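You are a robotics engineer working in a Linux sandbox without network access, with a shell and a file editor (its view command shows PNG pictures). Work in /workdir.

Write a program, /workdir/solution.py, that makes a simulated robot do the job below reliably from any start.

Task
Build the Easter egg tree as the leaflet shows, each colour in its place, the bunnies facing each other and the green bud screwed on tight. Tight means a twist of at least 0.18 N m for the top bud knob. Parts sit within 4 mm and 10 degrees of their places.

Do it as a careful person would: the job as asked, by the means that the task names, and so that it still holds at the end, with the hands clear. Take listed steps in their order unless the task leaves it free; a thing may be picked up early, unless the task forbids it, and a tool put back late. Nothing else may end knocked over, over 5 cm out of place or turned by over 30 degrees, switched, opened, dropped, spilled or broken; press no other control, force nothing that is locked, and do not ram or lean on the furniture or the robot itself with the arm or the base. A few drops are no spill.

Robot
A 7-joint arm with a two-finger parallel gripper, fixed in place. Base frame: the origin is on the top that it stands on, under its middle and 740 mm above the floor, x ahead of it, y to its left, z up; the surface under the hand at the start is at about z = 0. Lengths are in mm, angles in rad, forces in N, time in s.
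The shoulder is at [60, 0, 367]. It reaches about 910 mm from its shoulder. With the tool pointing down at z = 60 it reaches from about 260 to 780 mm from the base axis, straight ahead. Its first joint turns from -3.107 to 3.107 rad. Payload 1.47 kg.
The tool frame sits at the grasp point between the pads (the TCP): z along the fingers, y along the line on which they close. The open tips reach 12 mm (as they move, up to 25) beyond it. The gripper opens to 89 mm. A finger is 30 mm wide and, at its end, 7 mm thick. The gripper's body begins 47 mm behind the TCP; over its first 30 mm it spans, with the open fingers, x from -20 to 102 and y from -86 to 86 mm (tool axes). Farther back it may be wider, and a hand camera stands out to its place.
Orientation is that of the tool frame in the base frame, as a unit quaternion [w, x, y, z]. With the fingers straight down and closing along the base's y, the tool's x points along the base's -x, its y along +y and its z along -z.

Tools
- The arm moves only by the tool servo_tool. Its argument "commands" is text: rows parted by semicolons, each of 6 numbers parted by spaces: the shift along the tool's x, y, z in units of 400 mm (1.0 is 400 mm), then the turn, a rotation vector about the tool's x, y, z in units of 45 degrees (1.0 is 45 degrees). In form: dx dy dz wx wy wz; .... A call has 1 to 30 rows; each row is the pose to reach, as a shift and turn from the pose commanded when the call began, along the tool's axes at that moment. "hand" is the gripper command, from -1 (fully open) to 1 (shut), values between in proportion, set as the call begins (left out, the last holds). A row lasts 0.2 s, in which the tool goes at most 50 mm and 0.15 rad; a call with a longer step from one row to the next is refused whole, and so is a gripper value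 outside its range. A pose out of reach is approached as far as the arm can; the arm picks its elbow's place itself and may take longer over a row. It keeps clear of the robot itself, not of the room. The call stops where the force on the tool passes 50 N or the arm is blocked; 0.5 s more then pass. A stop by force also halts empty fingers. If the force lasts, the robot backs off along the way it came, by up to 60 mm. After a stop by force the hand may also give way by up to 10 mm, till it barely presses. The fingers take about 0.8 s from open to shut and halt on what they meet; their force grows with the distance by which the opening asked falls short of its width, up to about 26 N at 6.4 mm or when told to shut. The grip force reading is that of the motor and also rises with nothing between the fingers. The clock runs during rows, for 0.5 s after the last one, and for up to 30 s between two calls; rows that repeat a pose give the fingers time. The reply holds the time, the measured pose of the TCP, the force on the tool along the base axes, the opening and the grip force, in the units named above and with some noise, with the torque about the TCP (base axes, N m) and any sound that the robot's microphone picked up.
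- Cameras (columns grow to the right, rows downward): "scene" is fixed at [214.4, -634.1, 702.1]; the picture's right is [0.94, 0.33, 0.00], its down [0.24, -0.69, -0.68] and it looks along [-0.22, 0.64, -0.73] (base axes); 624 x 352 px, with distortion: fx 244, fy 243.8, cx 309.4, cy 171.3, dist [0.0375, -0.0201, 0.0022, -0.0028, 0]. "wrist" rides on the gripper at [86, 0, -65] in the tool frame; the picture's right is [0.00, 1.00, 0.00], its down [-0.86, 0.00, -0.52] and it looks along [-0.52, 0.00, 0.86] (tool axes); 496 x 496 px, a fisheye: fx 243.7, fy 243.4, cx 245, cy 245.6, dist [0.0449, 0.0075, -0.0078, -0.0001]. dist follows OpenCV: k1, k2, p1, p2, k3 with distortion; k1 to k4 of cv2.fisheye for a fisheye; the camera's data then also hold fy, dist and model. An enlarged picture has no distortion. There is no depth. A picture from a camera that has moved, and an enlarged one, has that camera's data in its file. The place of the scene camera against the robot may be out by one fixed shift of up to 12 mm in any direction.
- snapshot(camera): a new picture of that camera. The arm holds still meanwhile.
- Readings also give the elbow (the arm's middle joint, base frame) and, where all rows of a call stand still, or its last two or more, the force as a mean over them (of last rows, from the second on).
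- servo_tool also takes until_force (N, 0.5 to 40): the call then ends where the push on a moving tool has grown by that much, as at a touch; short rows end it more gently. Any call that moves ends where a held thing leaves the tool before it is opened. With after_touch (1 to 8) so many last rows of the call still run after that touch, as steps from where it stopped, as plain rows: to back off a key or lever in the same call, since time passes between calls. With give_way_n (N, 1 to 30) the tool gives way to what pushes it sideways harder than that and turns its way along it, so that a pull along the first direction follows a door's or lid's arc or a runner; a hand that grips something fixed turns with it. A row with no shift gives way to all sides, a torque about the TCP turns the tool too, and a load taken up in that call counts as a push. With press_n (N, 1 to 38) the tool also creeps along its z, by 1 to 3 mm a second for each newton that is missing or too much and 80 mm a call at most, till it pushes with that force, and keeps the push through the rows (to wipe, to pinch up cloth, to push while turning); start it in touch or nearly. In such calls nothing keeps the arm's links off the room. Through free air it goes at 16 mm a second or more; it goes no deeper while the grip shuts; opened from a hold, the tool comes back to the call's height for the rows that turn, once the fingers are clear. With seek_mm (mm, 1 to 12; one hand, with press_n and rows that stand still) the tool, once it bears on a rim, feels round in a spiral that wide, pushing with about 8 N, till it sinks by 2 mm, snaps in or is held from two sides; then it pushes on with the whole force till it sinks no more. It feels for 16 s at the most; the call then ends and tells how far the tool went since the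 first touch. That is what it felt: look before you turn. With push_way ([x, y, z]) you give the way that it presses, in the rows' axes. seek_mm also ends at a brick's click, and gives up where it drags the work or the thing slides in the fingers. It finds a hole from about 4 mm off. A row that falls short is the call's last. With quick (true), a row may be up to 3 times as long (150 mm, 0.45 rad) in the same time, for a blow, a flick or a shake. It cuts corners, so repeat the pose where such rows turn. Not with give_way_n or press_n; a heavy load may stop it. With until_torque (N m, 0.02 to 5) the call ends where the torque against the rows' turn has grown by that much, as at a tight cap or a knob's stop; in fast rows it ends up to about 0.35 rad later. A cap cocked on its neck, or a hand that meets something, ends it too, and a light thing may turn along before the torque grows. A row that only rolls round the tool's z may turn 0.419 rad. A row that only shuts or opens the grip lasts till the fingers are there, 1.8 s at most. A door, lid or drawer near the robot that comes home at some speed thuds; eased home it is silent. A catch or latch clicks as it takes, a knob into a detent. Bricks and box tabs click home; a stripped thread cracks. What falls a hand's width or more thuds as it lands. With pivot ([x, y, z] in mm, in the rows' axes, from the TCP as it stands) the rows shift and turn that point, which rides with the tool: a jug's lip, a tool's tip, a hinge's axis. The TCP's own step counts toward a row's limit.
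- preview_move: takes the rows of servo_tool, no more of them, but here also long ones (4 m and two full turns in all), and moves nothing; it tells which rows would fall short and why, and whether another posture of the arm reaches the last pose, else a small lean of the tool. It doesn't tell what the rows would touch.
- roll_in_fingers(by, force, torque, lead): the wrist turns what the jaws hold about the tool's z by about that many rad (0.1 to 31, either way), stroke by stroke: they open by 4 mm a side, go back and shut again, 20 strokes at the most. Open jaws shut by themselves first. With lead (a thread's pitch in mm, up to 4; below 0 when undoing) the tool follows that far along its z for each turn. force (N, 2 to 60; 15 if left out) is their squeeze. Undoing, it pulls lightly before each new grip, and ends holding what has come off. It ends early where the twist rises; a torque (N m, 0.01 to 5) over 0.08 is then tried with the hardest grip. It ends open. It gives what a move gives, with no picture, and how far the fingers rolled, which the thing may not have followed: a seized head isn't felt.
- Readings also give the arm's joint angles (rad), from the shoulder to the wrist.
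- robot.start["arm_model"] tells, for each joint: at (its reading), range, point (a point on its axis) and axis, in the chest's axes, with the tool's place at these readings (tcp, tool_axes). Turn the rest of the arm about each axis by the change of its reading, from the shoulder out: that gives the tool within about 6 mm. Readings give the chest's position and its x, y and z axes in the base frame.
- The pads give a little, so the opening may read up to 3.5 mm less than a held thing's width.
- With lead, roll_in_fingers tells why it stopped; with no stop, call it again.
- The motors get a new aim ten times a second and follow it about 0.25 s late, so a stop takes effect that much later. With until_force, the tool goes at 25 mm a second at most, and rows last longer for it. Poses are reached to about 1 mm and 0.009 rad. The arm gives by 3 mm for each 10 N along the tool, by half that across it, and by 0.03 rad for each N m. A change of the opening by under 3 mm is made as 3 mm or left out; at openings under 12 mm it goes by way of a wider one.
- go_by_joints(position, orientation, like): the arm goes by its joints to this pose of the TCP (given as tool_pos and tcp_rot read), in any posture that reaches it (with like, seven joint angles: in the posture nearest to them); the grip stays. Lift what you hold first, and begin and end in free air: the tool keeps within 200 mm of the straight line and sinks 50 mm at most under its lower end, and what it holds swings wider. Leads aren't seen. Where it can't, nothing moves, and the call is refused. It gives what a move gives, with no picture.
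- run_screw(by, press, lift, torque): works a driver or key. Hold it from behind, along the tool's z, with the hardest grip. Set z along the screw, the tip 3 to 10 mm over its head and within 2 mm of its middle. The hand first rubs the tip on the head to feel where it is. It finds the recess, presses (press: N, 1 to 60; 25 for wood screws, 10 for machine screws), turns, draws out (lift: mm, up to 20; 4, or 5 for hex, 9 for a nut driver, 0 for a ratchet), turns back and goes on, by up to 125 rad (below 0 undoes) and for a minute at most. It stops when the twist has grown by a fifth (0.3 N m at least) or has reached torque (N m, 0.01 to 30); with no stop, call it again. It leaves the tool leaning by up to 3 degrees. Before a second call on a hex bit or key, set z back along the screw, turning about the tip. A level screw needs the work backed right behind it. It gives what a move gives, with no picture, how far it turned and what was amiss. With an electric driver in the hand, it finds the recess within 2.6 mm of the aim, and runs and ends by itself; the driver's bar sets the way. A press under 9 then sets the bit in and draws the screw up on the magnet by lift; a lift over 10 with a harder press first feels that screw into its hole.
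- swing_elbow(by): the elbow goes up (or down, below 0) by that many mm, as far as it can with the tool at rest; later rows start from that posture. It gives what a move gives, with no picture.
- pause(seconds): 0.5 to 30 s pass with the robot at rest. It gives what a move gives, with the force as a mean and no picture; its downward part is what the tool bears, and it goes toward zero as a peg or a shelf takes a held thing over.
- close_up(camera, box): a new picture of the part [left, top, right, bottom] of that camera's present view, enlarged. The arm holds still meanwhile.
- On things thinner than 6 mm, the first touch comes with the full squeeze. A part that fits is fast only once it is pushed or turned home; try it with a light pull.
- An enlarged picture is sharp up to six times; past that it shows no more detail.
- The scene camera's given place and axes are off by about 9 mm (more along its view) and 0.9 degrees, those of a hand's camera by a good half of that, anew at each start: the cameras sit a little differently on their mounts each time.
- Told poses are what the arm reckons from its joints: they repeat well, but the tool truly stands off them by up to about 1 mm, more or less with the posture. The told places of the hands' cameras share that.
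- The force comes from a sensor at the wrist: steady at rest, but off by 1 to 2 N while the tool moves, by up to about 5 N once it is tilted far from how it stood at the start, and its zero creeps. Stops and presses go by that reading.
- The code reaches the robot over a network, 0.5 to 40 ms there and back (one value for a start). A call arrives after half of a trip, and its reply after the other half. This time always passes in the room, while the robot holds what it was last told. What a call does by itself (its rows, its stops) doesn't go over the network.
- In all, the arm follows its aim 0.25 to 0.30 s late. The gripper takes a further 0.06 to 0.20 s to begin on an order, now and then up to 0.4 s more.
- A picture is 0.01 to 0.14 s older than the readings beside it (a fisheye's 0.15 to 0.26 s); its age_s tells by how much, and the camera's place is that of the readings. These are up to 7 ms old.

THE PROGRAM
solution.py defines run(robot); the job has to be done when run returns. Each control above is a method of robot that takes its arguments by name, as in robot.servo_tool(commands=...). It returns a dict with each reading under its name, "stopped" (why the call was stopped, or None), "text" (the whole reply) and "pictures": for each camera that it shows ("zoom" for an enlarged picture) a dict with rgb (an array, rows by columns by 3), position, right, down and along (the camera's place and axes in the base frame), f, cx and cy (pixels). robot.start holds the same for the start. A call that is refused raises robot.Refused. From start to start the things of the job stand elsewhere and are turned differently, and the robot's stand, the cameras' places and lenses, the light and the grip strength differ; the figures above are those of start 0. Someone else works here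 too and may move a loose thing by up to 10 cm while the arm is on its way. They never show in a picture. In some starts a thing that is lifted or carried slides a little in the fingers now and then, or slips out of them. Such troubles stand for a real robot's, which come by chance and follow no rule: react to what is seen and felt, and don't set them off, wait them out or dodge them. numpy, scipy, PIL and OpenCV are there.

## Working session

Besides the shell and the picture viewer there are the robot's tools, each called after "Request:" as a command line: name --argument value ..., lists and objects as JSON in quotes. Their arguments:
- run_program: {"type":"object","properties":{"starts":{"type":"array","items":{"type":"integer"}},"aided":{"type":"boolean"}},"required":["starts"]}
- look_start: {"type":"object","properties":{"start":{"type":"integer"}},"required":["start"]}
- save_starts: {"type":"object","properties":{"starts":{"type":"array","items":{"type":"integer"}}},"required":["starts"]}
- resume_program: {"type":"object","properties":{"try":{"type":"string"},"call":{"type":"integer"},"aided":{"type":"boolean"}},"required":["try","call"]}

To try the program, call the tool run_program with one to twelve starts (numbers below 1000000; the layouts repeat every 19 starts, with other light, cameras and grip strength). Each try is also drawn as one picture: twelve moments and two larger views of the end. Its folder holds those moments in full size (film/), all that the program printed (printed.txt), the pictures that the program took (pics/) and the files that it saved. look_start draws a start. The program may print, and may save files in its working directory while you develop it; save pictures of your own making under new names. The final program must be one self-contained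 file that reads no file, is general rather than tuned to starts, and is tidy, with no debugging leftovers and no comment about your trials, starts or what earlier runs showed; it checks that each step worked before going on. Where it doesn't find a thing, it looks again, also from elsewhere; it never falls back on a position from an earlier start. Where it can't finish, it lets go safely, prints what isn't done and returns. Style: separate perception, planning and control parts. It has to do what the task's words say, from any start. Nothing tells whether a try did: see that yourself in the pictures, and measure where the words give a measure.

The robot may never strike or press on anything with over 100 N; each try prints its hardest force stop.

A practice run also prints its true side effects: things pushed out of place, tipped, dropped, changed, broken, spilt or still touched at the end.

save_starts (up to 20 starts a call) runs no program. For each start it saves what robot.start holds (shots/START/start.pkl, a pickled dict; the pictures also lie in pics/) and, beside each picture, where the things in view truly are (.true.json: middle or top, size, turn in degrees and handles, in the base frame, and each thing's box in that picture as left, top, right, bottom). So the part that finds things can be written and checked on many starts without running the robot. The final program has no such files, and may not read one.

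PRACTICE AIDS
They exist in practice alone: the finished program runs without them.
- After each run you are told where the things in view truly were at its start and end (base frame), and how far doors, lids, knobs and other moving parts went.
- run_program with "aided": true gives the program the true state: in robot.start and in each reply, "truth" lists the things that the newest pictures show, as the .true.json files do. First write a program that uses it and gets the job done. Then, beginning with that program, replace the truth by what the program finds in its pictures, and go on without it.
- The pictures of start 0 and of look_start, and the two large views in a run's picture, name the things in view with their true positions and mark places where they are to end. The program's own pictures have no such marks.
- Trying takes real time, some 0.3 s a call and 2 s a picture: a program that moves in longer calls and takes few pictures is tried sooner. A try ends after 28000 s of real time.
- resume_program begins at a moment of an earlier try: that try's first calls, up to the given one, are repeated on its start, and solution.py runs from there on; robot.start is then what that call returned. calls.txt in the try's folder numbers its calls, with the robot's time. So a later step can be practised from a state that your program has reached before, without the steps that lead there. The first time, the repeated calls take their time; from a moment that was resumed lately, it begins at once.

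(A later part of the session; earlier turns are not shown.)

```bash
cd /workdir && cat src/f_job.py
```

```text
# ======================================================================================
# The job
# ======================================================================================

SURVEY_RINGS = ((350, 400, 90, 31), (420, 330, -90, 31), (380, 330, 0, 10), (350, 380, 120, 50))  # radius, height, spin, tilt
STAND_TOUR = ((0, 31, 45), (80, 58, 30), (90, 5, 15), (0, 0, 15), (-90, 5, 15), (-80, 58, 15))  # spin, tilt and gap
LOOKOUT = STUD_TOP + 75
BUD_OPENING, SURE_TORQUE = 45.0, 1.2 * TIGHT_TORQUE
PECKS = [*circle(0.9, n=6), *circle(1.8, n=10), (3, 0), (-3, 0), (4.2, 0), (-4.2, 0)]  # along and across the pads


def require(condition, complaint, trouble=Trouble):
    if not condition:
        raise trouble(complaint)


class Job:
    """Looks, takes each part, seats it and checks it, in the order of the leaflet."""

    SETBACKS_IN_A_ROW, SETBACKS_IN_ALL = 8, 30

    def __init__(self, robot):
        self.arm, self.scene, self.steps = Arm(robot), Scene(), leaflet_steps()
        self.setbacks, self.chance = 0, np.random.default_rng(0)
        self.doubtful, self.failed_picks, self.reserved = [], [], None
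        self.in_transit = self.bud_grasp = self.bud_twist = None

    def space(self, without=None):
        return Space(self.scene.things(without), self.scene.table, self.reserved)

    def missing(self):
        return [step for step in self.steps if step not in self.scene.built]

    # ---- Looking round --------------------------------------------------------------------------

    def survey(self, radius, height, spin, tilt):
        """Views of the whole workplace, from a ring high above it."""
        arm, views = self.arm, []
        azimuth, reach, _, *attitude = arm.polar
        if not self.scene.stand:
            arm.try_sweep([np.r_[azimuth, reach, height, attitude], np.r_[azimuth, radius, height, attitude]])
        if not arm.held and arm.squeeze > 3:
            arm.set_gap(arm.gap + 12)
        stops = [(-105, -90)] * (spin > 0) + [(azimuth, spin) for azimuth in np.linspace(-116, 100, 10)]
        for azimuth, spin in stops[::-1 if azimuth > 0 else 1]:
            place = np.array([azimuth, radius, height, spin, tilt, 0])
            if arm.try_travel(self.space(), from_polar(place)) if self.scene.stand else arm.try_sweep([place]):
                if not arm.held and not views:
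                    arm.set_gap(WIDEST_GAP)
                views += [arm.wide_view(), arm.enlarged_view((160, 215), 90), arm.enlarged_view((330, 215), 90)]
        require(views, "there is no place to look from")
        return views

    def tour(self, points):
        """Goes round the stand; at each stop, gives a wide view and one of these points of the stand's frame."""
        arm, frame = self.arm, self.scene.stand.pose
        for spin, tilt, gap in STAND_TOUR:
            if arm.try_travel(self.space(), viewpoint(apply(frame, (0, 0, 70)), 340, spin, tilt)):
                arm.set_gap(gap)
                yield [arm.wide_view(), arm.view_of(apply(frame, points))]

    def calibrate(self):
        arm, stand_views, finger_views = self.arm, [], []
        for views in self.tour(STAND.points):
            stand_views += views
            if arm.polar[4] > 20:
                tips = [(x, side * (arm.gap / 2 + 7), 8) for x in (-15, 15) for side in (-1, 1)]
                finger_views.append(arm.view_of(apply(arm.tool, tips)))
        require(len(stand_views) >= 6 and self.scene.calibrate(stand_views, finger_views), "the camera could not be calibrated")
        arm.camera.calibrated = True

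    def look_closer(self, centre, radius):
        """Views of a patch of the table from nearby, on several sides."""
        for spin, tilt in ((0, 25), (85, 5), (-85, 5)):
            if self.arm.try_travel(self.space(), viewpoint(centre, 220 + radius, spin, tilt)):
                yield self.arm.view_of(np.c_[circle(radius + 15, n=8), np.zeros(8)] + centre)

    def look_round(self):
        """Finds the stand, what is built on it and the parts that are still needed."""
        arm, scene, held = self.arm, self.scene, self.arm.held
        views = self.survey(*SURVEY_RINGS[0])
        if self.setbacks > 1 and scene.stand:
            views += self.survey(*SURVEY_RINGS[1 + self.setbacks % 3])
        wood = wood_colour([view for view in views if not view.wide])
        if wood is not None and not arm.camera.calibrated:
            arm.camera.wood = wood
        require(scene.find_fixtures(views), "the stand or the leaflet is not to be seen")
        if not arm.camera.calibrated:
            self.calibrate()
        self.doubtful = scene.doubts(views)
        if self.in_transit and not held and scene.fell_home(self.in_transit, views):
            self.doubtful.append(self.in_transit)
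        self.in_transit = None
        kinds = [step.kind for step in self.missing() + self.doubtful]
        if held:
            kinds.remove(held.kind)
        closer = [view for site in scene.find_loose(views, kinds) for view in self.look_closer(*site)]
        if closer:
            scene.find_loose(views + closer, kinds)
        for step in self.doubtful:
            at_large = [part.kind for part in scene.loose + [held] * bool(held)].count(step.kind)
            if at_large > [other.kind for other in self.missing()].count(step.kind):
                del scene.built[step]

    def close_views(self, kind, frame):
        """Views of a part that is near the hand; of a branch, the middle is enlarged."""
        if kind in BRANCHES:
            return [self.arm.wide_view(), self.arm.view_of(apply(frame, kind.points.clip(-22, 22)))]
        return [self.arm.view_of(apply(frame, kind.points))]

    # ---- Taking and carrying --------------------------------------------------------------------

    def choose(self, options):
        """The cheapest of the transfers that the arm can really reach, or None; after setbacks, others get a turn."""

        def failures(option):
            return sum(alike(option.start @ option.grasp, pick) for pick in self.failed_picks)

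        options = [(option.cost + 4 * count + self.chance.uniform(0, 2 * self.setbacks), option)
                   for option in options if (count := failures(option)) < 2]
        if options:
            self.arm.unwind(self.space())
        for _, option in cheapest(options, 25):
            ends = [(option.way_out, option.start @ option.grasp), (UP, option.goal @ option.grasp)]
            if all(self.arm.can_follow([to_polar(pose(way * 100) @ tool), to_polar(tool)]) for way, tool in ends):
                return option
        return None

    def take(self, transfer):
        """Looks closely at the part, grips it and lifts it."""
        arm, scene, part, hold = self.arm, self.scene, transfer.part, transfer.hold
        name, part.pose = part.kind.name, transfer.start
        arm.set_gap(transfer.opening)
        grasp = part.pose @ transfer.grasp
        self.failed_picks.append(grasp)
        arm.travel(self.space(), pose(transfer.way_out * HOVER) @ grasp, then=[grasp])
        views = [arm.wide_view(), arm.view_of(apply(part.pose, part.kind.points))]
        require(scene.locate(part, views, 6).support() > 0.5, f"the {name} is not where it was")
        require(self.setbacks or not scene.intruded(views[0], part.centre), f"something new lies near the {name}")
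        grasp = part.pose @ transfer.grasp
        require(self.space(part).clearance(grasp, arm.gap) > 0.5, f"there is no room round the {name}")
        with arm.way_back():
            arm.settle_at(pose(transfer.way_out * HOVER * 0.8) @ grasp)
            arm.line_to(grasp, 5, until_force=4)
            close = self.close_views(part.kind, part.pose)
            require(scene.locate(part, views + close, 1).support(close[-1:]) > 0.5
                    or scene.locate(part, close, 2).support(close[-1:]) > 0.75, f"the {name} has moved")
            in_hand = inv(arm.tool) @ part.pose
            arm.set_gap(hold.width - hold.slack - 8)
            require(-5 - hold.slack < arm.gap - hold.width < 2, f"the {name} is not between the fingers")
        self.failed_picks.pop()
        scene.loose.remove(part)
        arm.held = Thing(part.kind, shift(0, -apply(in_hand, hold.point)[1], 0) @ in_hand, True)
        arm.grip_gap, arm.release_gap = arm.gap, arm.gap + hold.overhang + 10
        arm.line_to(pose(transfer.way_out * HOVER * 0.6) @ arm.tool, 5)
        self.check_grip(play=0.25)

    def check_grip(self, views=None, play=0.02):
        """Finds how the part sits in the hand."""
        arm, held = self.arm, self.arm.held
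        views = views or self.close_views(held.kind, arm.tool @ held.pose)
        require(self.scene.track_held(held, views, play) > 0.4, f"the {held.kind.name} has shifted in the hand", Misheld)

    def carry(self, goal, rise):
        """Brings the held part to a place that is rise above goal."""
        tool = goal @ inv(self.arm.held.pose)
        self.arm.travel(self.space(), shift(0, 0, rise) @ tool, then=[tool])

    def let_go(self, distance):
        """Opens the hand a little and lifts it clear; if one finger lies under the part, it draws back instead."""
        arm = self.arm
        arm.set_gap(arm.release_gap if arm.held else arm.gap)
        arm.held, way = None, -arm.tool[:3, 2] if abs(arm.tool[2, 1]) > 0.3 else UP
        arm.line_to(pose(way * distance) @ arm.tool, 8)

    def put_down(self, goal):
        """Sets the held part down on the table."""
        arm, held = self.arm, self.arm.held
        self.carry(goal, 40)
        with contextlib.suppress(Trouble):
            self.check_grip()
        require(self.setbacks > 2 or not self.scene.intruded(arm.wide_view(), goal[:3, 3]), "the spot is not free")
        with arm.way_back():
            arm.line_to(shift(0, 0, 20) @ goal @ inv(held.pose), 6, until_force=4)
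            require(arm.feel(-UP, [2.0] * 7 + [1.0] * 20, 2.5), "the table was not felt")
        self.scene.loose.append(Thing(held.kind, settled(held.kind, goal)))
        self.let_go(50)

    def free_hand(self):
        """Puts down what is in the hand, if anything, on a roomy spot."""
        arm, held = self.arm, self.arm.held
        if held:
            goals = resting_places(self.space(), held, arm.tool[:3, 3], arm.gap, arm.release_gap)
            require(goals, f"there is no room for the {held.kind.name}")
            self.put_down(goals[max(self.setbacks - 1, 0) % len(goals)])

    # ---- Making way -----------------------------------------------------------------------------

    def set_aside(self, part, places):
        """Moves a part to the first of the places (lists of poses on the table) that it can; returns whether it did."""
        for goals in places:
            transfer = self.choose(transfers(self.space(part), part, goals, 40, TABLE_TILTS))
            if transfer:
                self.take(transfer)
                self.put_down(transfer.goal)
                return True
        return False

    def stand_aside(self, part):
        """Stands a part on a roomy spot; failing that, lays it where it is easy to stand up. Returns whether it did."""
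        space = self.space(part)
        spots = space.free_spots(part.kind, part.centre)
        return (self.set_aside(part, (waiting_poses(space, part.kind, spot, lean) for lean in leans(part) for spot in spots))
                or not part.upright and self.set_aside(part, (lying_poses(space, part, spot) for spot in spots)))

    def fish_out(self, part):
        """Gets a part out of a tight corner by whatever grip there is room for; returns whether it did."""
        transfer = part.kind not in BRANCHES and self.choose(rough_transfers(self.space(part), part))
        if transfer:
            self.take(transfer)
            self.free_hand()
        return bool(transfer)

    def clear_out(self, balls, parts):
        """Moves those of the parts that are among these balls away; returns whether it moved any."""
        self.reserved = balls
        try:
            return sum(self.stand_aside(part) for part in in_the_way(parts, balls)) > 0
        finally:
            self.reserved = None

    def clear_way(self, ways, parts):
        """Moves parts away from one of the ways (cost, the tool's pose, its opening); returns whether it moved any."""
        rooms = [(cost, np.r_[arm_balls(tool, gap), moved_balls(shift(0, 0, 40) @ tool, HOUSING_BALLS)])
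                 for cost, tool, gap in cheapest(ways, 30)]
        rooms = [(cost + 4 * count, balls) for cost, balls in rooms if (count := len(in_the_way(parts, balls)))]
        return any(self.clear_out(balls, parts) for _, balls in cheapest(rooms, 6))

    def make_way(self, step, parts):
        """Clears the way to a seat, puts one of the parts where it is easier to take, or clears the way to one."""
        scene, seat = self.scene, self.scene.seat(step)
        bare = Space(scene.fixtures(), scene.table)
        if not seatings(self.space(), step, seat):
            return self.clear_way(seatings(bare, step, seat), scene.loose)
        return (any(self.set_aside(part, relay_places(self.space(part), part, step, seat)) if part.upright
                    else self.stand_aside(part) for part in parts)
                or any(self.clear_way(pickings(bare, part), [other for other in scene.loose if other is not part])
                       for part in parts)
                or any(self.fish_out(part) for part in parts) or self.place_stand(trapped=parts))

    def place_stand(self, trapped=()):
        """Where the stand is awkward to work at, lifts it by its post to a better place nearby; returns whether it did."""
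        arm, scene = self.arm, self.scene
        move = stand_move(scene, self.steps, trapped, max(7 - 3 * self.setbacks, 0))
        if not move:
            return False
        goal, grasp = move
        self.clear_out(stand_sweep(scene.stand.pose, goal, FINGER_ROOM), scene.loose)
        require(not in_the_way(scene.loose, stand_sweep(scene.stand.pose, goal)), "something is in the stand's way")
        arm.set_gap(30)
        arm.travel(self.space(), shift(0, 0, HOVER) @ scene.stand.pose @ grasp, then=[scene.stand.pose @ grasp])
        self.check_stand()
        try:
            arm.line_to(scene.stand.pose @ grasp, 5, until_force=4)
            arm.set_gap(0)
            require(abs(arm.gap - POST_WIDTH) < 3, "the post is not between the fingers")
            arm.line_to(shift(0, 0, 9) @ arm.tool, 2)
            arm.line_to(shift(0, 0, 9) @ goal @ grasp, 4, until_force=8)
            arm.line_to(goal @ grasp, 2)
        finally:
            arm.set_gap(30)
            frame = arm.tool @ inv(grasp)
            scene.move_stand(shift(*frame[:2, 3], scene.stand.pose[2, 3]) @ turn("z", heading(frame[:2, 0])))
            self.let_go(HOVER)
        self.check_stand()
        return True

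    def check_stand(self):
        """Finds the stand anew from above its post."""
        post = apply(self.scene.stand.pose, [(*POST, STAND_TOP), (*POST, STUD_TOP)])
        views = [self.arm.wide_view(), self.arm.view_of(post)]
        require(self.scene.track_stand(views, 4) > 0.5, "the stand is not where it should be")

    # ---- Seating --------------------------------------------------------------------------------

    def look_ahead(self, goal):
        """Before the held part goes down beside the post, makes sure from above it that the stand is still there."""
        arm, tool = self.arm, goal @ inv(self.arm.held.pose)
        if arm.take_route(self.space(), to_polar(shift(0, 0, LOOKOUT - tool[2, 3]) @ tool), then=[tool]):
            require(not self.scene.stand_is_gone(arm.wide_view()), "the stand has been moved")

    def line_up(self, step, symmetry):
        """Looks closely at the held part and its place, and brings the one just over the other."""
        arm, scene, held, views = self.arm, self.scene, self.arm.held, []

        def over(height, aside=0, back=0):
            tool = scene.seat(step) @ shift(0, 0, step.depth + height) @ symmetry @ inv(held.pose)
            return pose(aside * tool[:3, 1] + back * np.cross(tool[:3, 1], UP)) @ tool

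        # A branch or a long sleeve hides the post from the camera, so the post is looked at past it.
        first = (15, 0, 42) if held.kind is LONG_SLEEVE else (30, 0, 0)
        for station in ((15, 45, 0), (15, -45, 0)) if held.kind in BRANCHES else (first, (9, 0, 0)):
            if not any(station[1:]) or self.space().clearance(over(*station), arm.gap, arm.load) > 5:
                arm.line_to(over(*station), 8)
                mouth = apply(scene.seat(step), [(x, y, step.depth + z) for x, y in circle(18, n=6) for z in (-25, 0)])
                part = apply(arm.tool @ held.pose, held.kind.points.clip(-22, [22, 22, 80]))
                views += [arm.wide_view(), arm.view_of(np.r_[mouth, part])]
                self.check_grip(views[-2:])
                require(scene.track_stand(views, 2) > 0.4, "the stand is not where it was")
                require(not step.support or scene.track_branch(step.support, views) > 0.4, "the branch is not where it was")
                require(min(self.space().clearance(over(height), arm.gap) for height in np.arange(-step.depth, 10, 10)) > 0,
                        f"the {held.kind.name} sits too badly in the hand", Misheld)
        if step.on_post and views:
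            scene.track_post(views[1::2])
        arm.line_to(over(9), 8)
        arm.settle_at(over(3))

    def insert(self, step):
        """Lowers the held part home by feel; where it meets a rim, it tries again a little to each side."""
        arm, seat = self.arm, self.scene.seat(step)
        up, aligned, pecks = seat[:3, 2], arm.tool, iter(PECKS)
        # A branch rocks on the post, so an egg is home only once its end is no higher than level.
        home = min(seat[2, 3], (self.scene.stand.pose @ step.seat)[2, 3]) + THREAD_LENGTH * (step.kind is BUD)
        last_rim = seat[2, 3] + step.depth if not step.on_post or step.kind is BUD else POST_TOP

        def level():
            return (arm.tool @ arm.held.pose)[2, 3]

        force = 3
        while force < 12:
            levels = [level()]
            while levels[-1] > home - 3:
                levels.append(levels[-1] - (4 if home + 9 < levels[-1] < last_rim - 6 else 1.2))
            arm.feel(-up, -np.diff(levels), force)
            if force == 7 and level() > home + 3:
                with contextlib.suppress(Trouble):
                    self.check_grip(play=0.5)
            if level() < home + max(1.8, force / 2.4):
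                return
            if level() < last_rim - 3.5 or force < 5:
                force += 2 if force < 11 or level() > levels[0] - 3 else 0
            else:
                peck = next(pecks, None)
                require(peck is not None, f"the {step.kind.name} found no way in", Misheld)
                lifted, aside = pose(up * 2.5) @ arm.tool, apply(turn("z", heading(aligned[:2, 1]) - 90), (*peck, 0))
                arm.follow([lifted, pose(up * (lifted[2, 3] - aligned[2, 3]) + aside) @ aligned])
        raise Misheld(f"the {step.kind.name} is stuck on its way home")

    def tighten(self, step):
        """Screws down the bud, which is between the fingers, and measures how tight it is."""
        arm, upright = self.arm, self.scene.seat(step) @ self.bud_grasp
        arm.held, miss = None, to_vector(inv(upright) @ arm.tool)
        if norm(miss[:2]) > 1.2 or abs(miss[2]) > 4 or np.degrees(norm(miss[3:5])) > 2:
            arm.set_gap(BUD_OPENING)
            arm.settle_at(upright)
        home = shift(0, 0, -THREAD_LENGTH / 2) @ upright
        for _ in range(5):
            if arm.roll(home, BUD_OPENING, by=20, force=15, torque=TIGHT_TORQUE, lead=THREAD_LEAD):
                break
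        twists = []
        while len(twists) < 3 and max(twists, default=0) < 1.6 * TIGHT_TORQUE:
            arm.roll(home, BUD_OPENING, by=1.5, force=60, torque=2 * TIGHT_TORQUE)
            twists.append(arm.twist())
        require(max(twists) > SURE_TORQUE or self.setbacks > 1, "the bud does not come tight")
        self.bud_twist = max(twists)

    def return_to_bud(self, step):
        """Goes on with a bud that is on the post but is not screwed down yet."""
        arm, scene = self.arm, self.scene
        arm.set_gap(BUD_OPENING)
        tool = scene.seat(step) @ self.bud_grasp
        arm.travel(self.space(), shift(0, 0, HOVER) @ tool, then=[tool])
        self.check_stand()
        with arm.way_back():
            arm.line_to(scene.seat(step) @ self.bud_grasp, 5, until_force=4)
        self.tighten(step)
        self.let_go(HOVER)

    def seat(self, step, transfer):
        """Lines the held part up with its place, lowers it by feel, lets go of it and looks at it."""
        arm, scene = self.arm, self.scene
        symmetry, self.in_transit = inv(scene.seat(step)) @ transfer.goal, step
        if not step.on_post:
            self.look_ahead(transfer.goal)
        self.carry(transfer.goal, step.depth + 30)
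        with arm.way_back():
            self.line_up(step, symmetry)
            with arm.way_back():
                self.insert(step)
        scene.built[step], self.in_transit = Thing(step.kind, scene.seat(step)), None
        if step.kind is BUD:
            self.bud_grasp, self.bud_twist = shift(0, 0, THREAD_LENGTH) @ symmetry @ transfer.grasp, None
            self.tighten(step)
        self.let_go(step.depth + 30 if step.on_post else 45)
        views = [arm.wide_view(), arm.view_of(apply(scene.seat(step), step.kind.points))]
        if step.support:
            scene.track_branch(step.support, views)
        require(scene.sits(step, views) is not False, f"the {step.kind.name} does not sit at its place")

    # ---- The whole ------------------------------------------------------------------------------

    def build(self, step):
        name = step.kind.name
        for _ in range(5):
            parts, seat = [part for part in self.scene.loose if part.kind is step.kind], self.scene.seat(step)
            require(parts, f"no {name} is to be seen")
            transfer = self.choose([option for part in parts for option in step_transfers(self.space(part), part, step, seat)])
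            if transfer:
                self.take(transfer)
                self.seat(step, transfer)
                return
            if not self.make_way(step, parts):
                require(self.failed_picks, f"no {name} can be brought to its place")
                self.failed_picks.clear()
        raise Trouble(f"there is no way to bring the {name} to its place")

    def inspect(self):
        """Looks at the finished tree from all round."""
        corners = [(x, y, z) for x in (-130, 130) for y in (-70, 110) for z in (0, 200)]
        views = [view for views in self.tour(corners) for view in views]
        require(views and self.scene.track_stand(views, 3) > 0.4, "the tree is not where it was")
        self.doubtful = self.scene.doubts(views)
        require(not self.doubtful, "not seen at their places: " + ", ".join(step.kind.name for step in self.doubtful))

    def work(self):
        self.look_round()
        self.free_hand()
        self.place_stand()
        for part in hemmed_in(self.scene, self.steps):
            self.stand_aside(part)
        for step in self.steps:
            if step not in self.scene.built:
                self.build(step)
                self.setbacks = 0
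            if step.kind is BUD and self.bud_twist is None:
                self.return_to_bud(step)
        self.inspect()

    def back_off(self, trouble):
        """Puts down a part that may be about to fall, and gets the hand out from among the things."""
        with contextlib.suppress(Trouble):
            if isinstance(trouble, Misheld):
                self.free_hand()
        with contextlib.suppress(Trouble):
            if self.scene.stand:
                self.arm.rise(self.space())

    def finish(self):
        """Leaves the hand empty and high above the table, and tells what is not done."""
        with contextlib.suppress(Trouble):
            self.free_hand()
            if self.scene.stand:
                self.arm.unwind(self.space())
        undone = [step.kind.name for step in self.steps if step in self.missing() + self.doubtful]
        if self.bud_twist is None or self.bud_twist <= SURE_TORQUE:
            undone.append("tightening the bud")
        print("Not done: " + ", ".join(undone) if undone else "The tree is built and the bud is tight.")

    def run(self):
        for _ in range(self.SETBACKS_IN_ALL):
            try:
                self.work()
                break
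            except Trouble as trouble:
                print(f"Setback: {trouble}.")
                self.setbacks += 1
                self.back_off(trouble)
                if self.setbacks == self.SETBACKS_IN_A_ROW:
                    break
        self.finish()


def run(robot):
    Job(robot).run()
```

```bash
cd /workdir && cat src/e_control.py
```

```text
# ======================================================================================
# Control
# ======================================================================================


class Trouble(Exception):
    """A move or a check went otherwise than planned."""


class Misheld(Trouble):
    """The part in the hand cannot be seated as it is held."""


class Cramped(Trouble):
    """The arm could not follow a move in the posture that it was in."""


class Arm:
    """Moves the hand and takes its pictures. tool is the hand's pose, in the frame that the pictures are told in."""

    ROWS_A_CALL = 20

    def __init__(self, robot):
        self.robot, self.camera = robot, Camera()
        self.offset = np.zeros(3)
        self.held, self.grip_gap, self.release_gap = None, 0.0, 0.0
        self.read(robot.start)
        self.lens = self.wide_view().picture

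    def read(self, reply):
        w, x, y, z = reply["tcp_rot"]
        self.told = np.array(reply["tool_pos"], float)
        self.tool = pose(self.told + self.offset, Rotation.from_quat([x, y, z, w]).as_matrix())
        self.joints = np.array(reply["joint angles"], float)
        self.gap, self.squeeze, self.torque = reply["finger_gap"], reply["grip_force"], np.array(reply["ft_torque"])
        return reply

    @property
    def polar(self):
        polar, winding = to_polar(self.tool), np.degrees(self.joints[6] + self.joints[4] * np.cos(self.joints[5]))
        polar[3] = wrap(polar[3] + winding) - winding
        return polar

    @property
    def load(self):
        return moved_balls(self.held.pose, part_balls(self.held.kind)) if self.held else None

    # ---- Pictures -------------------------------------------------------------------------------

    def note_view(self, picture):
        view = View(self.camera, picture, self.gap, self.held)
        self.tool, self.offset = view.tool, view.tool[:3, 3] - self.told
        return view

    def wide_view(self):
        return self.note_view(self.robot.snapshot(camera="wrist")["pictures"]["wrist"])

    def enlarged_view(self, centre, half):
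        size = np.array(self.lens["rgb"].shape[1::-1])
        centre = np.clip(centre, half + 1, size - half - 1)
        box = [int(value) for value in np.r_[centre - half, centre + half]]
        return self.note_view(self.robot.close_up(camera="wrist", box=box)["pictures"]["zoom"])

    def view_of(self, points, margin=6):
        """An enlarged view that takes in these points of the base frame."""
        local = apply(inv(self.tool @ self.camera.mount), points)
        pixels = project(self.lens, np.vstack([local + sign * margin * axis for sign in (-1, 1) for axis in np.eye(3)[:2]]))
        return self.enlarged_view((pixels.min(0) + pixels.max(0)) / 2, np.clip(np.ptp(pixels, axis=0).max() / 2, 42, 120))

    # ---- Moves ----------------------------------------------------------------------------------

    @staticmethod
    def rows(moves):
        vectors = np.array([to_vector(move) for move in moves])
        for last, this in itertools.pairwise(vectors[:, 3:]):
            if norm(this - last) > np.pi:  # past half a turn, the turn goes on the same way
                this -= 2 * np.pi * unit(this)
        return ";".join(" ".join(f"{value:.6f}" for value in row) for row in vectors / np.repeat([400, np.pi / 4], 3))

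    def command(self, name, **arguments):
        """Calls one of the robot's moving controls; returns why it was stopped, if it was."""
        try:
            reply = self.read(getattr(self.robot, name)(**arguments))
        except self.robot.Refused as refusal:
            raise Trouble(f"a move was refused: {refusal}") from refusal
        if self.held and (self.gap < self.grip_gap - 5 or "left the tool" in (reply["stopped"] or "")):
            lost, self.held = self.held, None
            raise Trouble(f"the {lost.kind.name} has slipped out of the hand")
        return reply["stopped"]

    def servo(self, moves, **options):
        """Runs moves that are given in the tool's frame."""
        return self.command("servo_tool", commands=self.rows(moves), **options)

    def follow(self, tools, **options):
        """Goes through poses in free air and comes to rest at the last."""
        for first in range(0, len(tools), self.ROWS_A_CALL):
            part = tools[first:first + self.ROWS_A_CALL]
            stopped = self.servo([inv(self.tool) @ tool for tool in part + part[-1:] * 2], **options)
            if stopped:
                raise (Cramped if "robot's body" in stopped else Trouble)(f"a move was stopped: {stopped}")
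            if norm(self.tool[:3, 3] - part[-1][:3, 3]) > 6:
                raise Cramped("a move fell short")

    def line_to(self, tool, step=12.0, **options):
        change = to_vector(inv(self.tool) @ tool)
        count = int(max(norm(change[:3]) / step, norm(change[3:]) / 0.06)) + 1
        self.follow([self.tool @ from_vector(change * (i + 1) / count) for i in range(count)], **options)

    def settle_at(self, tool):
        """Goes the short way to a pose. The arm ignores tiny steps, so each correction is a small hop."""
        self.line_to(tool, 6)
        for _ in range(3):
            miss = to_vector(inv(tool) @ self.tool)
            if norm(self.tool[:2, 3] - tool[:2, 3]) > 0.25 or np.degrees(norm(miss[3:])) > 0.3:
                self.follow([shift(0, 0, 2.5) @ tool, tool])

    def raise_elbow(self):
        """The elbow drifts as the arm moves; this brings it back to where the planner expects it."""
        plain = likely_posture(self.tool)
        drop = 0 if plain is None else skeleton(plain)[1][2] - skeleton(self.joints)[1][2]
        if drop > 20:
            self.command("swing_elbow", by=float(min(drop, 400)))

    def can_follow(self, places, then=()):
        """Whether the arm can go through these polar places and then through those poses."""
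        tools = [tool for a, b in itertools.pairwise([self.polar, *places]) for tool in polar_line(a, b, 160, 40)]
        try:
            reply = self.robot.preview_move(commands=self.rows([inv(self.tool) @ tool for tool in [*tools, *then]]))
        except self.robot.Refused:
            return False
        return "would fall short" not in reply

    def sweep(self, places, space=None, then=()):
        """Goes through polar places; returns whether it got there, in a posture from which the poses of then are safe."""
        legs = [polar_line(a, b, 32, 7) for a, b in itertools.pairwise([self.polar, *places])]
        tools = [tool for leg in legs for tool in leg + leg[-1:]]
        while tools:
            part = tools[:self.ROWS_A_CALL]
            count = space.free_run(self.joints, part) if space else len(part)
            if count < len(part):  # stop early, so that the elbow can be put right first
                count -= count // 3
            if not count:
                return False
            try:
                self.follow(tools[:count])
            except Cramped:
                return False
            self.raise_elbow()
            del tools[:count]
        ahead = [tool for last in then for tool in polar_line(self.polar, to_polar(last), 15, 7)]
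        return not space or space.free_run(self.joints, ahead) == len(ahead)

    def try_sweep(self, places):
        """Goes through polar places, without regard to the room, if they are in reach; returns whether it did."""
        return self.can_follow(places) and self.sweep(places)

    def take_route(self, space, goal, then=()):
        """Goes to a polar place on a free route; returns whether it got there."""
        options = itertools.islice(routes(space, self.polar, goal, self.gap, self.load), 6)
        places = next((places for places in options if self.can_follow(places, then)), None)
        return places is not None and self.sweep(places, space, then)

    def rise(self, space):
        """Goes straight up as far as it can: that way is free even if things round the hand have been moved."""
        polar, places = self.polar, []
        floor = min(space.clearance(self.tool, self.gap, self.load) - 1, 8)
        for height in np.arange(polar[2] + 15, 300, 15):
            place = np.r_[polar[:2], height, polar[3:]]
            joints = likely_posture(from_polar(place))
            if joints is None or space.clearance(from_polar(place), self.gap, self.load, joints) < floor:
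                break
            places.append(place)
        highest = next((place for place in places[::-3] if self.can_follow([place])), None)
        if highest is not None:
            self.sweep([highest], space)

    def unwind(self, space):
        """Rises into free air and, if the arm has wound itself up, takes it by its joints to a plain posture."""
        if not any(self.take_route(space, hub) for hub in hubs(self.polar)) and self.tool[2, 3] < 280:
            return
        for attempt in range(4):
            if abs(self.joints[[2, 4]]).max() < 1.3:
                return
            with contextlib.suppress(Trouble):
                for chain in unwinding_ways(space, self.joints, self.gap, self.load)[attempt:attempt + 1]:
                    for joints in chain:
                        tool = tool_at(joints)
                        x, y, z, w = Rotation.from_matrix(tool[:3, :3]).as_quat()
                        self.command("go_by_joints", position=tool[:3, 3].tolist(), orientation=[w, x, y, z],
                                     like=joints.tolist())

    def try_travel(self, space, tool, then=()):
        """Goes to a pose on a free route, if need be unwinding the wrist on the way; returns whether it did."""
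        if abs(self.joints[4]) < 2.3 and self.take_route(space, to_polar(tool), then):
            return True
        for _ in range(2):
            self.unwind(space)
            before = self.joints
            if self.take_route(space, to_polar(tool), then):
                return True
            if self.joints is before:
                break
        return False

    def travel(self, space, tool, then=()):
        if not self.try_travel(space, tool, then):
            raise Trouble("there is no free route")

    def feel(self, way, steps, force, **options):
        """Goes along a way of the base frame in these steps till something resists; returns whether it did."""
        along = self.tool[:3, :3].T @ way
        for first in range(0, len(steps), 28):
            distances = np.cumsum(steps[first:first + 28])
            if self.servo([pose(along * distance) for distance in distances], until_force=force, **options):
                return True
        return False

    def roll(self, home, opening, **options):
        """Turns what is between the fingers, then winds the open hand back to home; returns whether the twist rose."""
        stopped = self.command("roll_in_fingers", **options)
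        self.set_gap(opening)
        if not self.sweep([to_polar(home)]):
            raise Trouble("the hand cannot turn back")
        self.settle_at(home)
        return "twist" in (stopped or "")

    def twist(self):
        """Grips hard, turns on a little about the tool's axis and opens again; returns the torque that held against it."""

        def torques(move, count):
            for _ in range(count):
                self.servo(move)
                yield self.torque @ self.tool[:3, 2]

        gap, at_rest = self.gap, np.mean(list(torques([UPRIGHT] * 2, 3)))
        self.set_gap(0)
        strongest = sorted(torques([turn("z", 1.5)], 8))[:3]
        self.set_gap(gap)
        return at_rest - np.mean(strongest)

    @contextlib.contextmanager
    def way_back(self):
        """If what follows goes wrong, the hand comes straight back to where it is now."""
        tool, gap = self.tool, self.gap
        try:
            yield
        except Trouble:
            if not self.held:
                self.set_gap(max(gap, self.gap))
            self.line_to(tool, 5)
            raise

    def set_gap(self, gap):
        self.servo([UPRIGHT] * 3, hand=float(np.clip(1 - 2 * gap / WIDEST_GAP, -1, 1)))
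```

```bash
cd /workdir && sed -n 1,400p src/c_perception.py
```

```text
# ======================================================================================
# Perception
# ======================================================================================

# Each colour: log(R/G) and log(B/G) against the table's wood, their spread, and the range of its log brightness.
COLOURS = {
    "wood": (0.0, 0.0, 0.035, -1.3, 0.6), "timber": (0.15, -0.18, 0.035, -0.7, 0.4),
    "brown": (0.24, -0.17, 0.06, -2.0, -0.4), "clay": (0.44, -0.18, 0.06, -1.3, 0.2),
    "red": (1.05, 0.2, 0.17, -1.6, 0.2), "white": (-0.1, 0.21, 0.04, -0.7, 1.0),
    "green": (-0.38, -0.24, 0.06, -1.4, 0.4), "leaf": (-0.66, -0.3, 0.08, -1.8, 0.2),
    "blue": (-0.54, 0.5, 0.11, -1.2, 0.6), "purple": (0.1, 0.7, 0.1, -1.2, 0.6),
    "pink": (0.36, 0.37, 0.08, -1.0, 0.6), "yellow": (0.02, -0.75, 0.12, -1.2, 0.5),
    "dark": (-0.08, 0.15, 0.1, -5.0, -1.2), "glossy brown": (0.15, 0.0, 0.035, -1.3, -0.45),
}
COLOUR_INDEX = {name: i for i, name in enumerate(COLOURS)}
COLOUR_TABLE = np.array(list(COLOURS.values()), np.float32).T
MOUNT_SPREAD = [6, 6, 6, 0.5, 0.5, 0.5]
LOOKALIKES = {"brown": ["glossy brown", "timber"], "timber": ["brown"], "clay": ["red"], "green": ["leaf"], "leaf": ["green"]}


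@dataclass(eq=False)
class Thing:
    """A thing of some kind at a pose: in the base frame, or in the tool's frame if it is in the hand."""

    kind: Kind
    pose: np.ndarray
    in_hand: bool = False

    @property
    def centre(self):
        return apply(self.pose, self.kind.centre)

    @property
    def upright(self):
        return self.pose[2, 2] > 0.9


def log_colour(rgb):
    logs = np.log(np.maximum(rgb, 0) + 3)
    return logs[..., 0] - logs[..., 1], logs[..., 2] - logs[..., 1], logs.mean(-1)


def wood_colour(views):
    """The log colour of the table in these views, or None where too little of it shows."""
    u, v, light = log_colour(np.concatenate([view.image[::3, ::3].reshape(-1, 3) for view in views]))
    wood = (u > 0.02) & (u < 0.25) & (v < -0.16) & (v > -0.42) & (light > 4.1)
    return np.array([np.median(channel[wood]) for channel in (u, v, light)]) if wood.mean() > 0.04 else None


class Camera:
    """What is known of the hand camera: the error of its mount and the colour of the table's wood."""

    def __init__(self):
        self.error, self.calibrated = np.eye(4), False
        self.wood = np.array([0.13, -0.27, 4.8])

    @property
    def mount(self):
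        return CAMERA_MOUNT @ self.error


class View:
    """A picture of the hand camera, with the pose of the hand that took it, its fingers and what they held."""

    def __init__(self, camera, picture, gap, held=None):
        self.camera, self.picture, self.gap = camera, picture, gap
        self.hand = [Thing(fingers_kind(gap), UPRIGHT, True)] + ([held] if held else [])
        left, _, right = np.linalg.svd(np.c_[picture["right"], picture["down"], picture["along"]])
        self.tool = pose(picture["position"], left @ right) @ inv(CAMERA_MOUNT)
        self.place = tuple(np.round(np.asarray(picture["position"]) / 2))
        self.size, self.wide = np.array(picture["rgb"].shape[1::-1]), picture.get("model") == "fisheye"
        wood = wood_colour([self])
        self.wood_light = camera.wood[2] if wood is None else wood[2]

    @property
    @functools.lru_cache(maxsize=6)
    def image(self):
        return cv2.GaussianBlur(self.picture["rgb"].astype(np.float32), (0, 0), 0.7)

    def sees(self, thing):
        """The pose of a thing in the camera's frame."""
        return inv(self.camera.mount if thing.in_hand else self.tool @ self.camera.mount) @ thing.pose

    def pixels(self, points):
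        return project(self.picture, points)

    def contains(self, pixels, border):
        inside = ((pixels > border) & (pixels < self.size - 1 - border)).all(-1)
        if self.wide:
            inside &= norm(pixels - self.size / 2, axis=-1) < 0.53 * self.size[0]
        return inside

    def shares(self, rgb):
        """For each pixel, how likely each of the colours is."""
        u, v, light = (channel[..., None] for channel in log_colour(rgb))
        mean_u, mean_v, spread, darkest, brightest = COLOUR_TABLE
        variance = spread**2 + (1.5 * np.exp(-light)) ** 2
        light = light - np.float32(self.wood_light)
        u, v = u - np.float32(self.camera.wood[0]), v - np.float32(self.camera.wood[1])
        misfit = np.sqrt(((u - mean_u) ** 2 + (v - mean_v) ** 2) / (variance + 0.05**2)
                         + (light - np.clip(light, darkest, brightest)) ** 2 / 0.2**2)
        likelihood = np.exp(-2.5 * (misfit - misfit.min(-1, keepdims=True)))
        return likelihood / likelihood.sum(-1, keepdims=True)

    def colours(self):
        """For each of the colours, a picture of how likely it is, as bytes."""
        strips = [np.round(255 * self.shares(strip)).astype(np.uint8) for strip in np.array_split(self.image, 32)]
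        return np.concatenate(strips).transpose(2, 0, 1).copy()

    def share(self, names):
        """How likely each pixel is to show one of these colours."""
        return self.colours[[COLOUR_INDEX[name] for name in names]].sum(0, np.float32) / np.float32(255)


def project(picture, points):
    """The pixels of points that are given in the camera's frame."""
    if picture.get("model") == "fisheye":
        off_axis = np.hypot(points[..., 0], points[..., 1]) + 1e-9
        angle = np.arctan2(off_axis, points[..., 2]).clip(max=1.5)
        plane = points[..., :2] * (angle * np.polyval([*picture["dist"][3::-1], 1], angle**2) / off_axis)[..., None]
    else:
        plane = points[..., :2] / np.maximum(points[..., 2:], 1.0)
    return plane * [picture["f"], picture.get("fy", picture["f"])] + [picture["cx"], picture["cy"]]


def share_of(shares, colour):
    """The share of a colour and of those that pass for it; in the shade, brown and leaf green look just dark."""
    names = [colour, *LOOKALIKES.get(colour, [])] + ["dark"] * (colour in ("brown", "leaf"))
    return sum(shares[..., COLOUR_INDEX[name]] for name in names)


def sample(image, pixels, how=cv2.INTER_LINEAR):
    pixels = pixels.astype(np.float32)
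    return cv2.remap(image, pixels[..., 0], pixels[..., 1], how, borderMode=cv2.BORDER_REPLICATE)


def hidden(view, points, things, margin):
    """Which points, given in the camera's frame, one of the things covers."""
    covered = np.zeros(len(points), bool)
    directions = unit(points)
    for thing in things:
        frame = view.sees(thing)
        centre = apply(frame, thing.kind.centre)
        near = ~covered & (norm(np.cross(directions, centre), axis=1) < thing.kind.radius + 2 * margin)
        if near.any():
            back = inv(frame)
            local = apply(back, points[near])
            covered[near] = np.any([solid.hides(back[:3, 3], local, margin) for solid in thing.kind.solids], 0)
    return covered


# ---- Fitting models to the edges in pictures ----------------------------------------------------


class Guess:
    """A thing whose pose is to be fitted. spread: how far it may be off along and about the axes of frame."""

    def __init__(self, thing, spread, frame=None, views=None):
        self.thing, self.first, self.views = thing, thing.pose, views
        self.frame = pose(thing.centre) if frame is None else frame
        self.spread = np.r_[spread[:3], np.radians(spread[3:])]
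        self.tally = {}  # for each view: how many points of its outline lie on edges, and of how many

    def support(self, views=None):
        """The share of its outline that lies on edges of the pictures."""
        good, sought = np.sum([(0, 0)] + [self.tally.get(view, (0, 0)) for view in views or self.tally], 0)
        return good / max(sought, 15)

    def move(self, change):
        self.thing.pose = self.frame @ from_vector(change) @ inv(self.frame) @ self.first


def outline_samples(view, thing, others, spacing):
    """Points on the visible outline of a thing: (piece, points in its frame, pixels, outward normals)."""
    frame = view.sees(thing)
    eye = inv(frame)[:3, 3]
    for piece in [solid for solid in thing.kind.solids if solid.colour] + thing.kind.rims:
        ends = piece.outline(eye)
        ends = ends[(apply(frame, ends)[..., 2] > 15).all(1)]
        if not len(ends):
            continue
        lengths = norm(np.diff(view.pixels(apply(frame, ends)), axis=1)[:, 0], axis=1).clip(1e-6, 3000)
        total = np.cumsum(lengths)
        at = np.arange(spacing / 2, total[-1], spacing)
        edge = np.searchsorted(total, at)
        way = ends[edge, 1] - ends[edge, 0]
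        points = ends[edge, 1] - ((total[edge] - at) / lengths[edge])[:, None] * way
        pixels = view.pixels(apply(frame, points))
        keep = view.contains(pixels, 8)
        for solid in thing.kind.solids:
            if solid is not piece and isinstance(piece, Solid) and keep.any():
                keep[keep] = ~solid.hides(eye, points[keep], 0.25)
        if keep.any():
            keep[keep] = ~hidden(view, apply(frame, points[keep]), others, 0.6)
        if keep.any():
            points, pixels, way = points[keep], pixels[keep], unit(way[keep])
            normals = unit(view.pixels(apply(frame, points + 0.1 * way)) - pixels)[:, ::-1] * [1, -1]
            inward = view.pixels(apply(frame, points + 0.1 * unit(piece.centre - points))) - pixels
            yield piece, points, pixels, -normals * np.sign((normals * inward).sum(1))[:, None]


def find_edges(view, piece, pixels, normals, reach):
    """Along each normal, the offset to the edge where the colour of a piece, or an opening, ends."""
    steps = np.arange(-np.ceil(reach.max()) - 4, np.ceil(reach.max()) + 4.1, 0.5)
    lines = pixels[:, None] + steps[:, None] * normals[:, None]
    across = 1.5 * (normals[:, ::-1] * [1, -1])[:, None]
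    profile = sum(sample(view.image, lines + k * across, cv2.INTER_CUBIC) for k in (-1, 0, 1)) / 3
    slope = profile[:, 10:-6] - profile[:, 6:-10]
    strength = norm(slope, axis=2)
    contrast = strength / (profile[:, 8:-8].mean(2) + 25)
    if piece.colour:
        shares = view.shares(profile)
        fits = np.max([(share[:, :-16] + share[:, 4:-12] - share[:, 12:-4] - share[:, 16:]) / 2
                       for share in (share_of(shares, piece.colour), -0.7 * shares[..., COLOUR_INDEX["wood"]])], 0)
        fits = np.maximum(fits, 0.3 * (contrast > 0.2))
    else:
        fits = np.where(slope.sum(2) > 0, 1.0, 1.0 - piece.dark)
    steps = steps[8:-8]
    usable = (fits > 0.25) & (contrast > 0.05) & (abs(steps) <= reach[:, None])
    usable[:, 1:-1] &= (strength[:, 1:-1] >= strength[:, :-2]) & (strength[:, 1:-1] > strength[:, 2:])
    usable[:, [0, -1]] = False
    score = usable * fits * np.sqrt(contrast) * np.exp(-((steps / reach[:, None]) ** 2))
    row, best = np.arange(len(pixels)), score.argmax(1).clip(1, len(steps) - 2)
    left, peak, right = (strength[row, best + k] for k in (-1, 0, 1))
    return steps[best] + 0.25 * (left - right) / np.minimum(left - 2 * peak + right, -1e-6), usable[row, best]


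def pixel_rates(view, points, normals):
    """How far the pixels go along their normals for each mm that the points go along the camera's axes."""
    here = view.pixels(points)
    return np.stack([((view.pixels(points + 0.01 * axis) - here) * normals).sum(1) / 0.01 for axis in np.eye(3)], 1)


def match_outline(view, thing, others, reach):
    """The outline's points, the edges found for them within reach (mm), and how many were looked for."""
    found, sought = [], 0
    for piece, points, pixels, normals in outline_samples(view, thing, others, 6):
        scale = norm(pixel_rates(view, apply(view.sees(thing), points), normals), axis=1)
        offsets, ok = find_edges(view, piece, pixels, normals, (max(reach, 2 * piece.tolerance) * scale).clip(2.5, 45))
        found.append(np.c_[points, pixels + offsets[:, None] * normals, normals, np.full(len(ok), piece.tolerance)][ok])
        sought += len(points)
    return np.vstack(found) if found else np.zeros((0, 8)), sought


def fit(guesses, views, around=(), reaches=(4, 2, 1, 0.6), mount_spread=None):
    """Moves the guessed things, and the camera's mount if it has a spread, till outlines lie on edges.

    Each place from which pictures were taken may be a little off as well, as the arm's told poses are.
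    """
    camera, first_error = views[0].camera, views[0].camera.error
    places = sorted({view.place for view in views})
    arm_spread = np.r_[[0.25] * 3, np.radians([0.05] * 3)] * (1 if len(places) > 1 else 1e-3)
    spreads = [guess.spread for guess in guesses] + [arm_spread] * len(places)
    spreads.append(np.full(6, 1e-7) if mount_spread is None else np.r_[mount_spread[:3], np.radians(mount_spread[3:])])
    prior = 1 / np.concatenate(spreads) ** 2
    state = np.zeros((len(spreads), 6))
    for reach in reaches:
        matches = []
        for (g, guess), view in itertools.product(enumerate(guesses), views):
            if guess.views is None or view in guess.views:
                others = [thing for thing in (*around, *view.hand) if thing is not guess.thing]
                place = len(guesses) + places.index(view.place)
                matches.append((g, place, view, *match_outline(view, guess.thing, others, reach)))
        for _ in range(4):
            curvature, gradient = np.diag(prior), prior * state.ravel()
            for g, place, view, found, sought in matches:
                guesses[g].tally[view] = 0, sought
                if not len(found):
                    continue
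                thing = guesses[g].thing
                frame = view.sees(thing) if thing.in_hand else from_vector(state[place]) @ view.sees(thing)
                points = apply(frame, found[:, :3])
                rates = pixel_rates(view, points, found[:, 5:7])
                scale = norm(rates, axis=1)
                misses = ((view.pixels(points) - found[:, 3:5]) * found[:, 5:7]).sum(1) / scale
                rates /= scale[:, None]
                noise = np.hypot(0.4 / scale, found[:, 7])
                guesses[g].tally[view] = (abs(misses) < 3 * noise).sum(), sought
                noise = np.maximum(noise, reach / 4)
                weights = min(1, 60 / sought) / (noise**2 + misses**2)
                to_guess = inv(guesses[g].frame) @ thing.pose @ inv(frame)
                turned = rates @ to_guess[:3, :3].T
                jacobian = np.zeros((len(points), len(spreads), 6))
                jacobian[:, g] = np.c_[turned, np.cross(apply(to_guess, points) - state[g, :3], turned)]
                jacobian[:, -1] = -np.c_[rates, np.cross(points, rates)]
                jacobian[:, place] = 0 if thing.in_hand else -jacobian[:, -1]
                jacobian = jacobian.reshape(len(points), -1)
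                curvature = curvature + jacobian.T @ (weights[:, None] * jacobian)
                gradient = gradient + jacobian.T @ (weights * misses)
            state -= np.linalg.solve(curvature, gradient).reshape(-1, 6)
            for guess, change in zip(guesses, state):
                guess.move(change)
            camera.error = first_error @ from_vector(state[-1])


# ---- Finding things by their silhouettes --------------------------------------------------------


def paint(canvas, pixels, value):
    """Fills the convex hull of the pixels."""
    hull = cv2.convexHull(np.clip(pixels, -3000, 3000).astype(np.float32))
    cv2.fillConvexPoly(canvas, np.round(hull * 16).astype(np.int32), value, cv2.LINE_8, 4)


def ground_grid(centre, cells, cell):
    """Points on a level square that reaches so many cells each way from centre; rows run along y."""
    y, x = np.mgrid[-cells:cells + 1, -cells:cells + 1] * cell
    return np.dstack([x, y, 0 * x]) + centre


PLAN = ground_grid((300, 0, 0), 230, 4)


class Evidence:
    """The colours in a view, less the pixels that lie beyond the table or that known things account for."""

    def __init__(self, view, known=(), table=None, raised=False):
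        """With raised, it is for things that may lie on the stand or lean on something."""
        self.view, self.raised = view, raised
        self.camera = view.tool @ view.camera.mount
        pixels = np.dstack(np.meshgrid(*map(np.arange, view.size)))
        self.telling = view.contains(pixels, 1).astype(np.uint8)
        if table:
            edge = rectangle(*(2 * table.half - 24))
            self.telling *= self.silhouette([prism(edge, -0.1, 0)], view.sees(Thing(None, table.frame)))
        for thing in view.hand:
            self.cover(thing, 5)
        for thing in known:
            self.cover(thing)

    def silhouette(self, solids, frame):
        mask = np.zeros(self.telling.shape, np.uint8)
        for solid in solids:
            ends = apply(frame, solid.outline(inv(frame)[:3, 3]))
            points = np.linspace(ends[:, 0], ends[:, 1], 2 + int(solid.radius / 6)).reshape(-1, 3)
            points[:, 2] = points[:, 2].clip(min=3)
            if (points[:, 2] > 3).any():
                paint(mask, self.view.pixels(points), 1)
        return mask

    def cover(self, thing, grow=2):
        mask = self.silhouette(thing.kind.solids, self.view.sees(thing))
        self.telling[cv2.dilate(mask, np.ones((2 * grow + 1,) * 2, np.uint8)) > 0] = 0

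    def share(self, colour):
        """How likely each pixel is to show a thing of that colour; the bore of a brown sleeve looks dark."""
        names = [colour, *LOOKALIKES.get(colour, [])] + ["dark"] * (colour == "brown")
        return self.view.share([name for name in names if not self.raised or name not in ("green", "dark")])

    def verdict(self, colour):
        """Per pixel: 1 where the colour shows, -0.8 where the bare table does, -0.4 elsewhere."""
        return 1.4 * self.share(colour) - 0.4 - 0.4 * self.share("wood")

    def pixels(self, points):
        local = apply(inv(self.camera), points)
        return np.where(local[..., 2:] > 10, self.view.pixels(local), -9).astype(np.float32)

    def plan_pixels(self):
        return self.pixels(PLAN + [0, 0, 32 if self.raised else 14]).clip(-9, 2000).astype(np.float16)

    def read(self, image, pixels):
        """The image's values at the pixels, and whether they tell anything."""
        telling = sample(self.telling.astype(np.float32), pixels)
        return sample(image, pixels) * telling, telling

    def sharpness(self, point):
        """Pixels for each mm at a point of the base frame; 0 where the view tells nothing near it."""
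        pixels = self.pixels(ground_grid(point, 2, 10))
        telling = sample(self.telling.astype(np.float32), pixels)
        if not telling[1:4, 1:4].any() or pixels.min() == -9:
            return 0.0
        area = abs(np.linalg.det([pixels[2, 3] - pixels[2, 2], pixels[3, 2] - pixels[2, 2]]))
        return np.sqrt(area) / 10 * telling.mean()


def overhead_map(evidence, colour):
    """The share of a colour over the whole workplace, just above the table, as the mean of all views."""
    shares = weights = 0
    for each in evidence:
        share, telling = each.read(each.share(colour), each.plan_pixels.astype(np.float32))
        weight = (each.view.picture["f"] / 250) ** 2
        shares, weights = shares + weight * share, weights + weight * telling
    return shares / np.maximum(weights, 0.9)


@dataclass(eq=False)
class Match:
    """A pose at which a kind explains so many square mm of colour, a share fill of its silhouette."""

    kind: Kind
    pose: np.ndarray
    area: float
    fill: float


def matches(evidence, kind, site, radius, cell):
```

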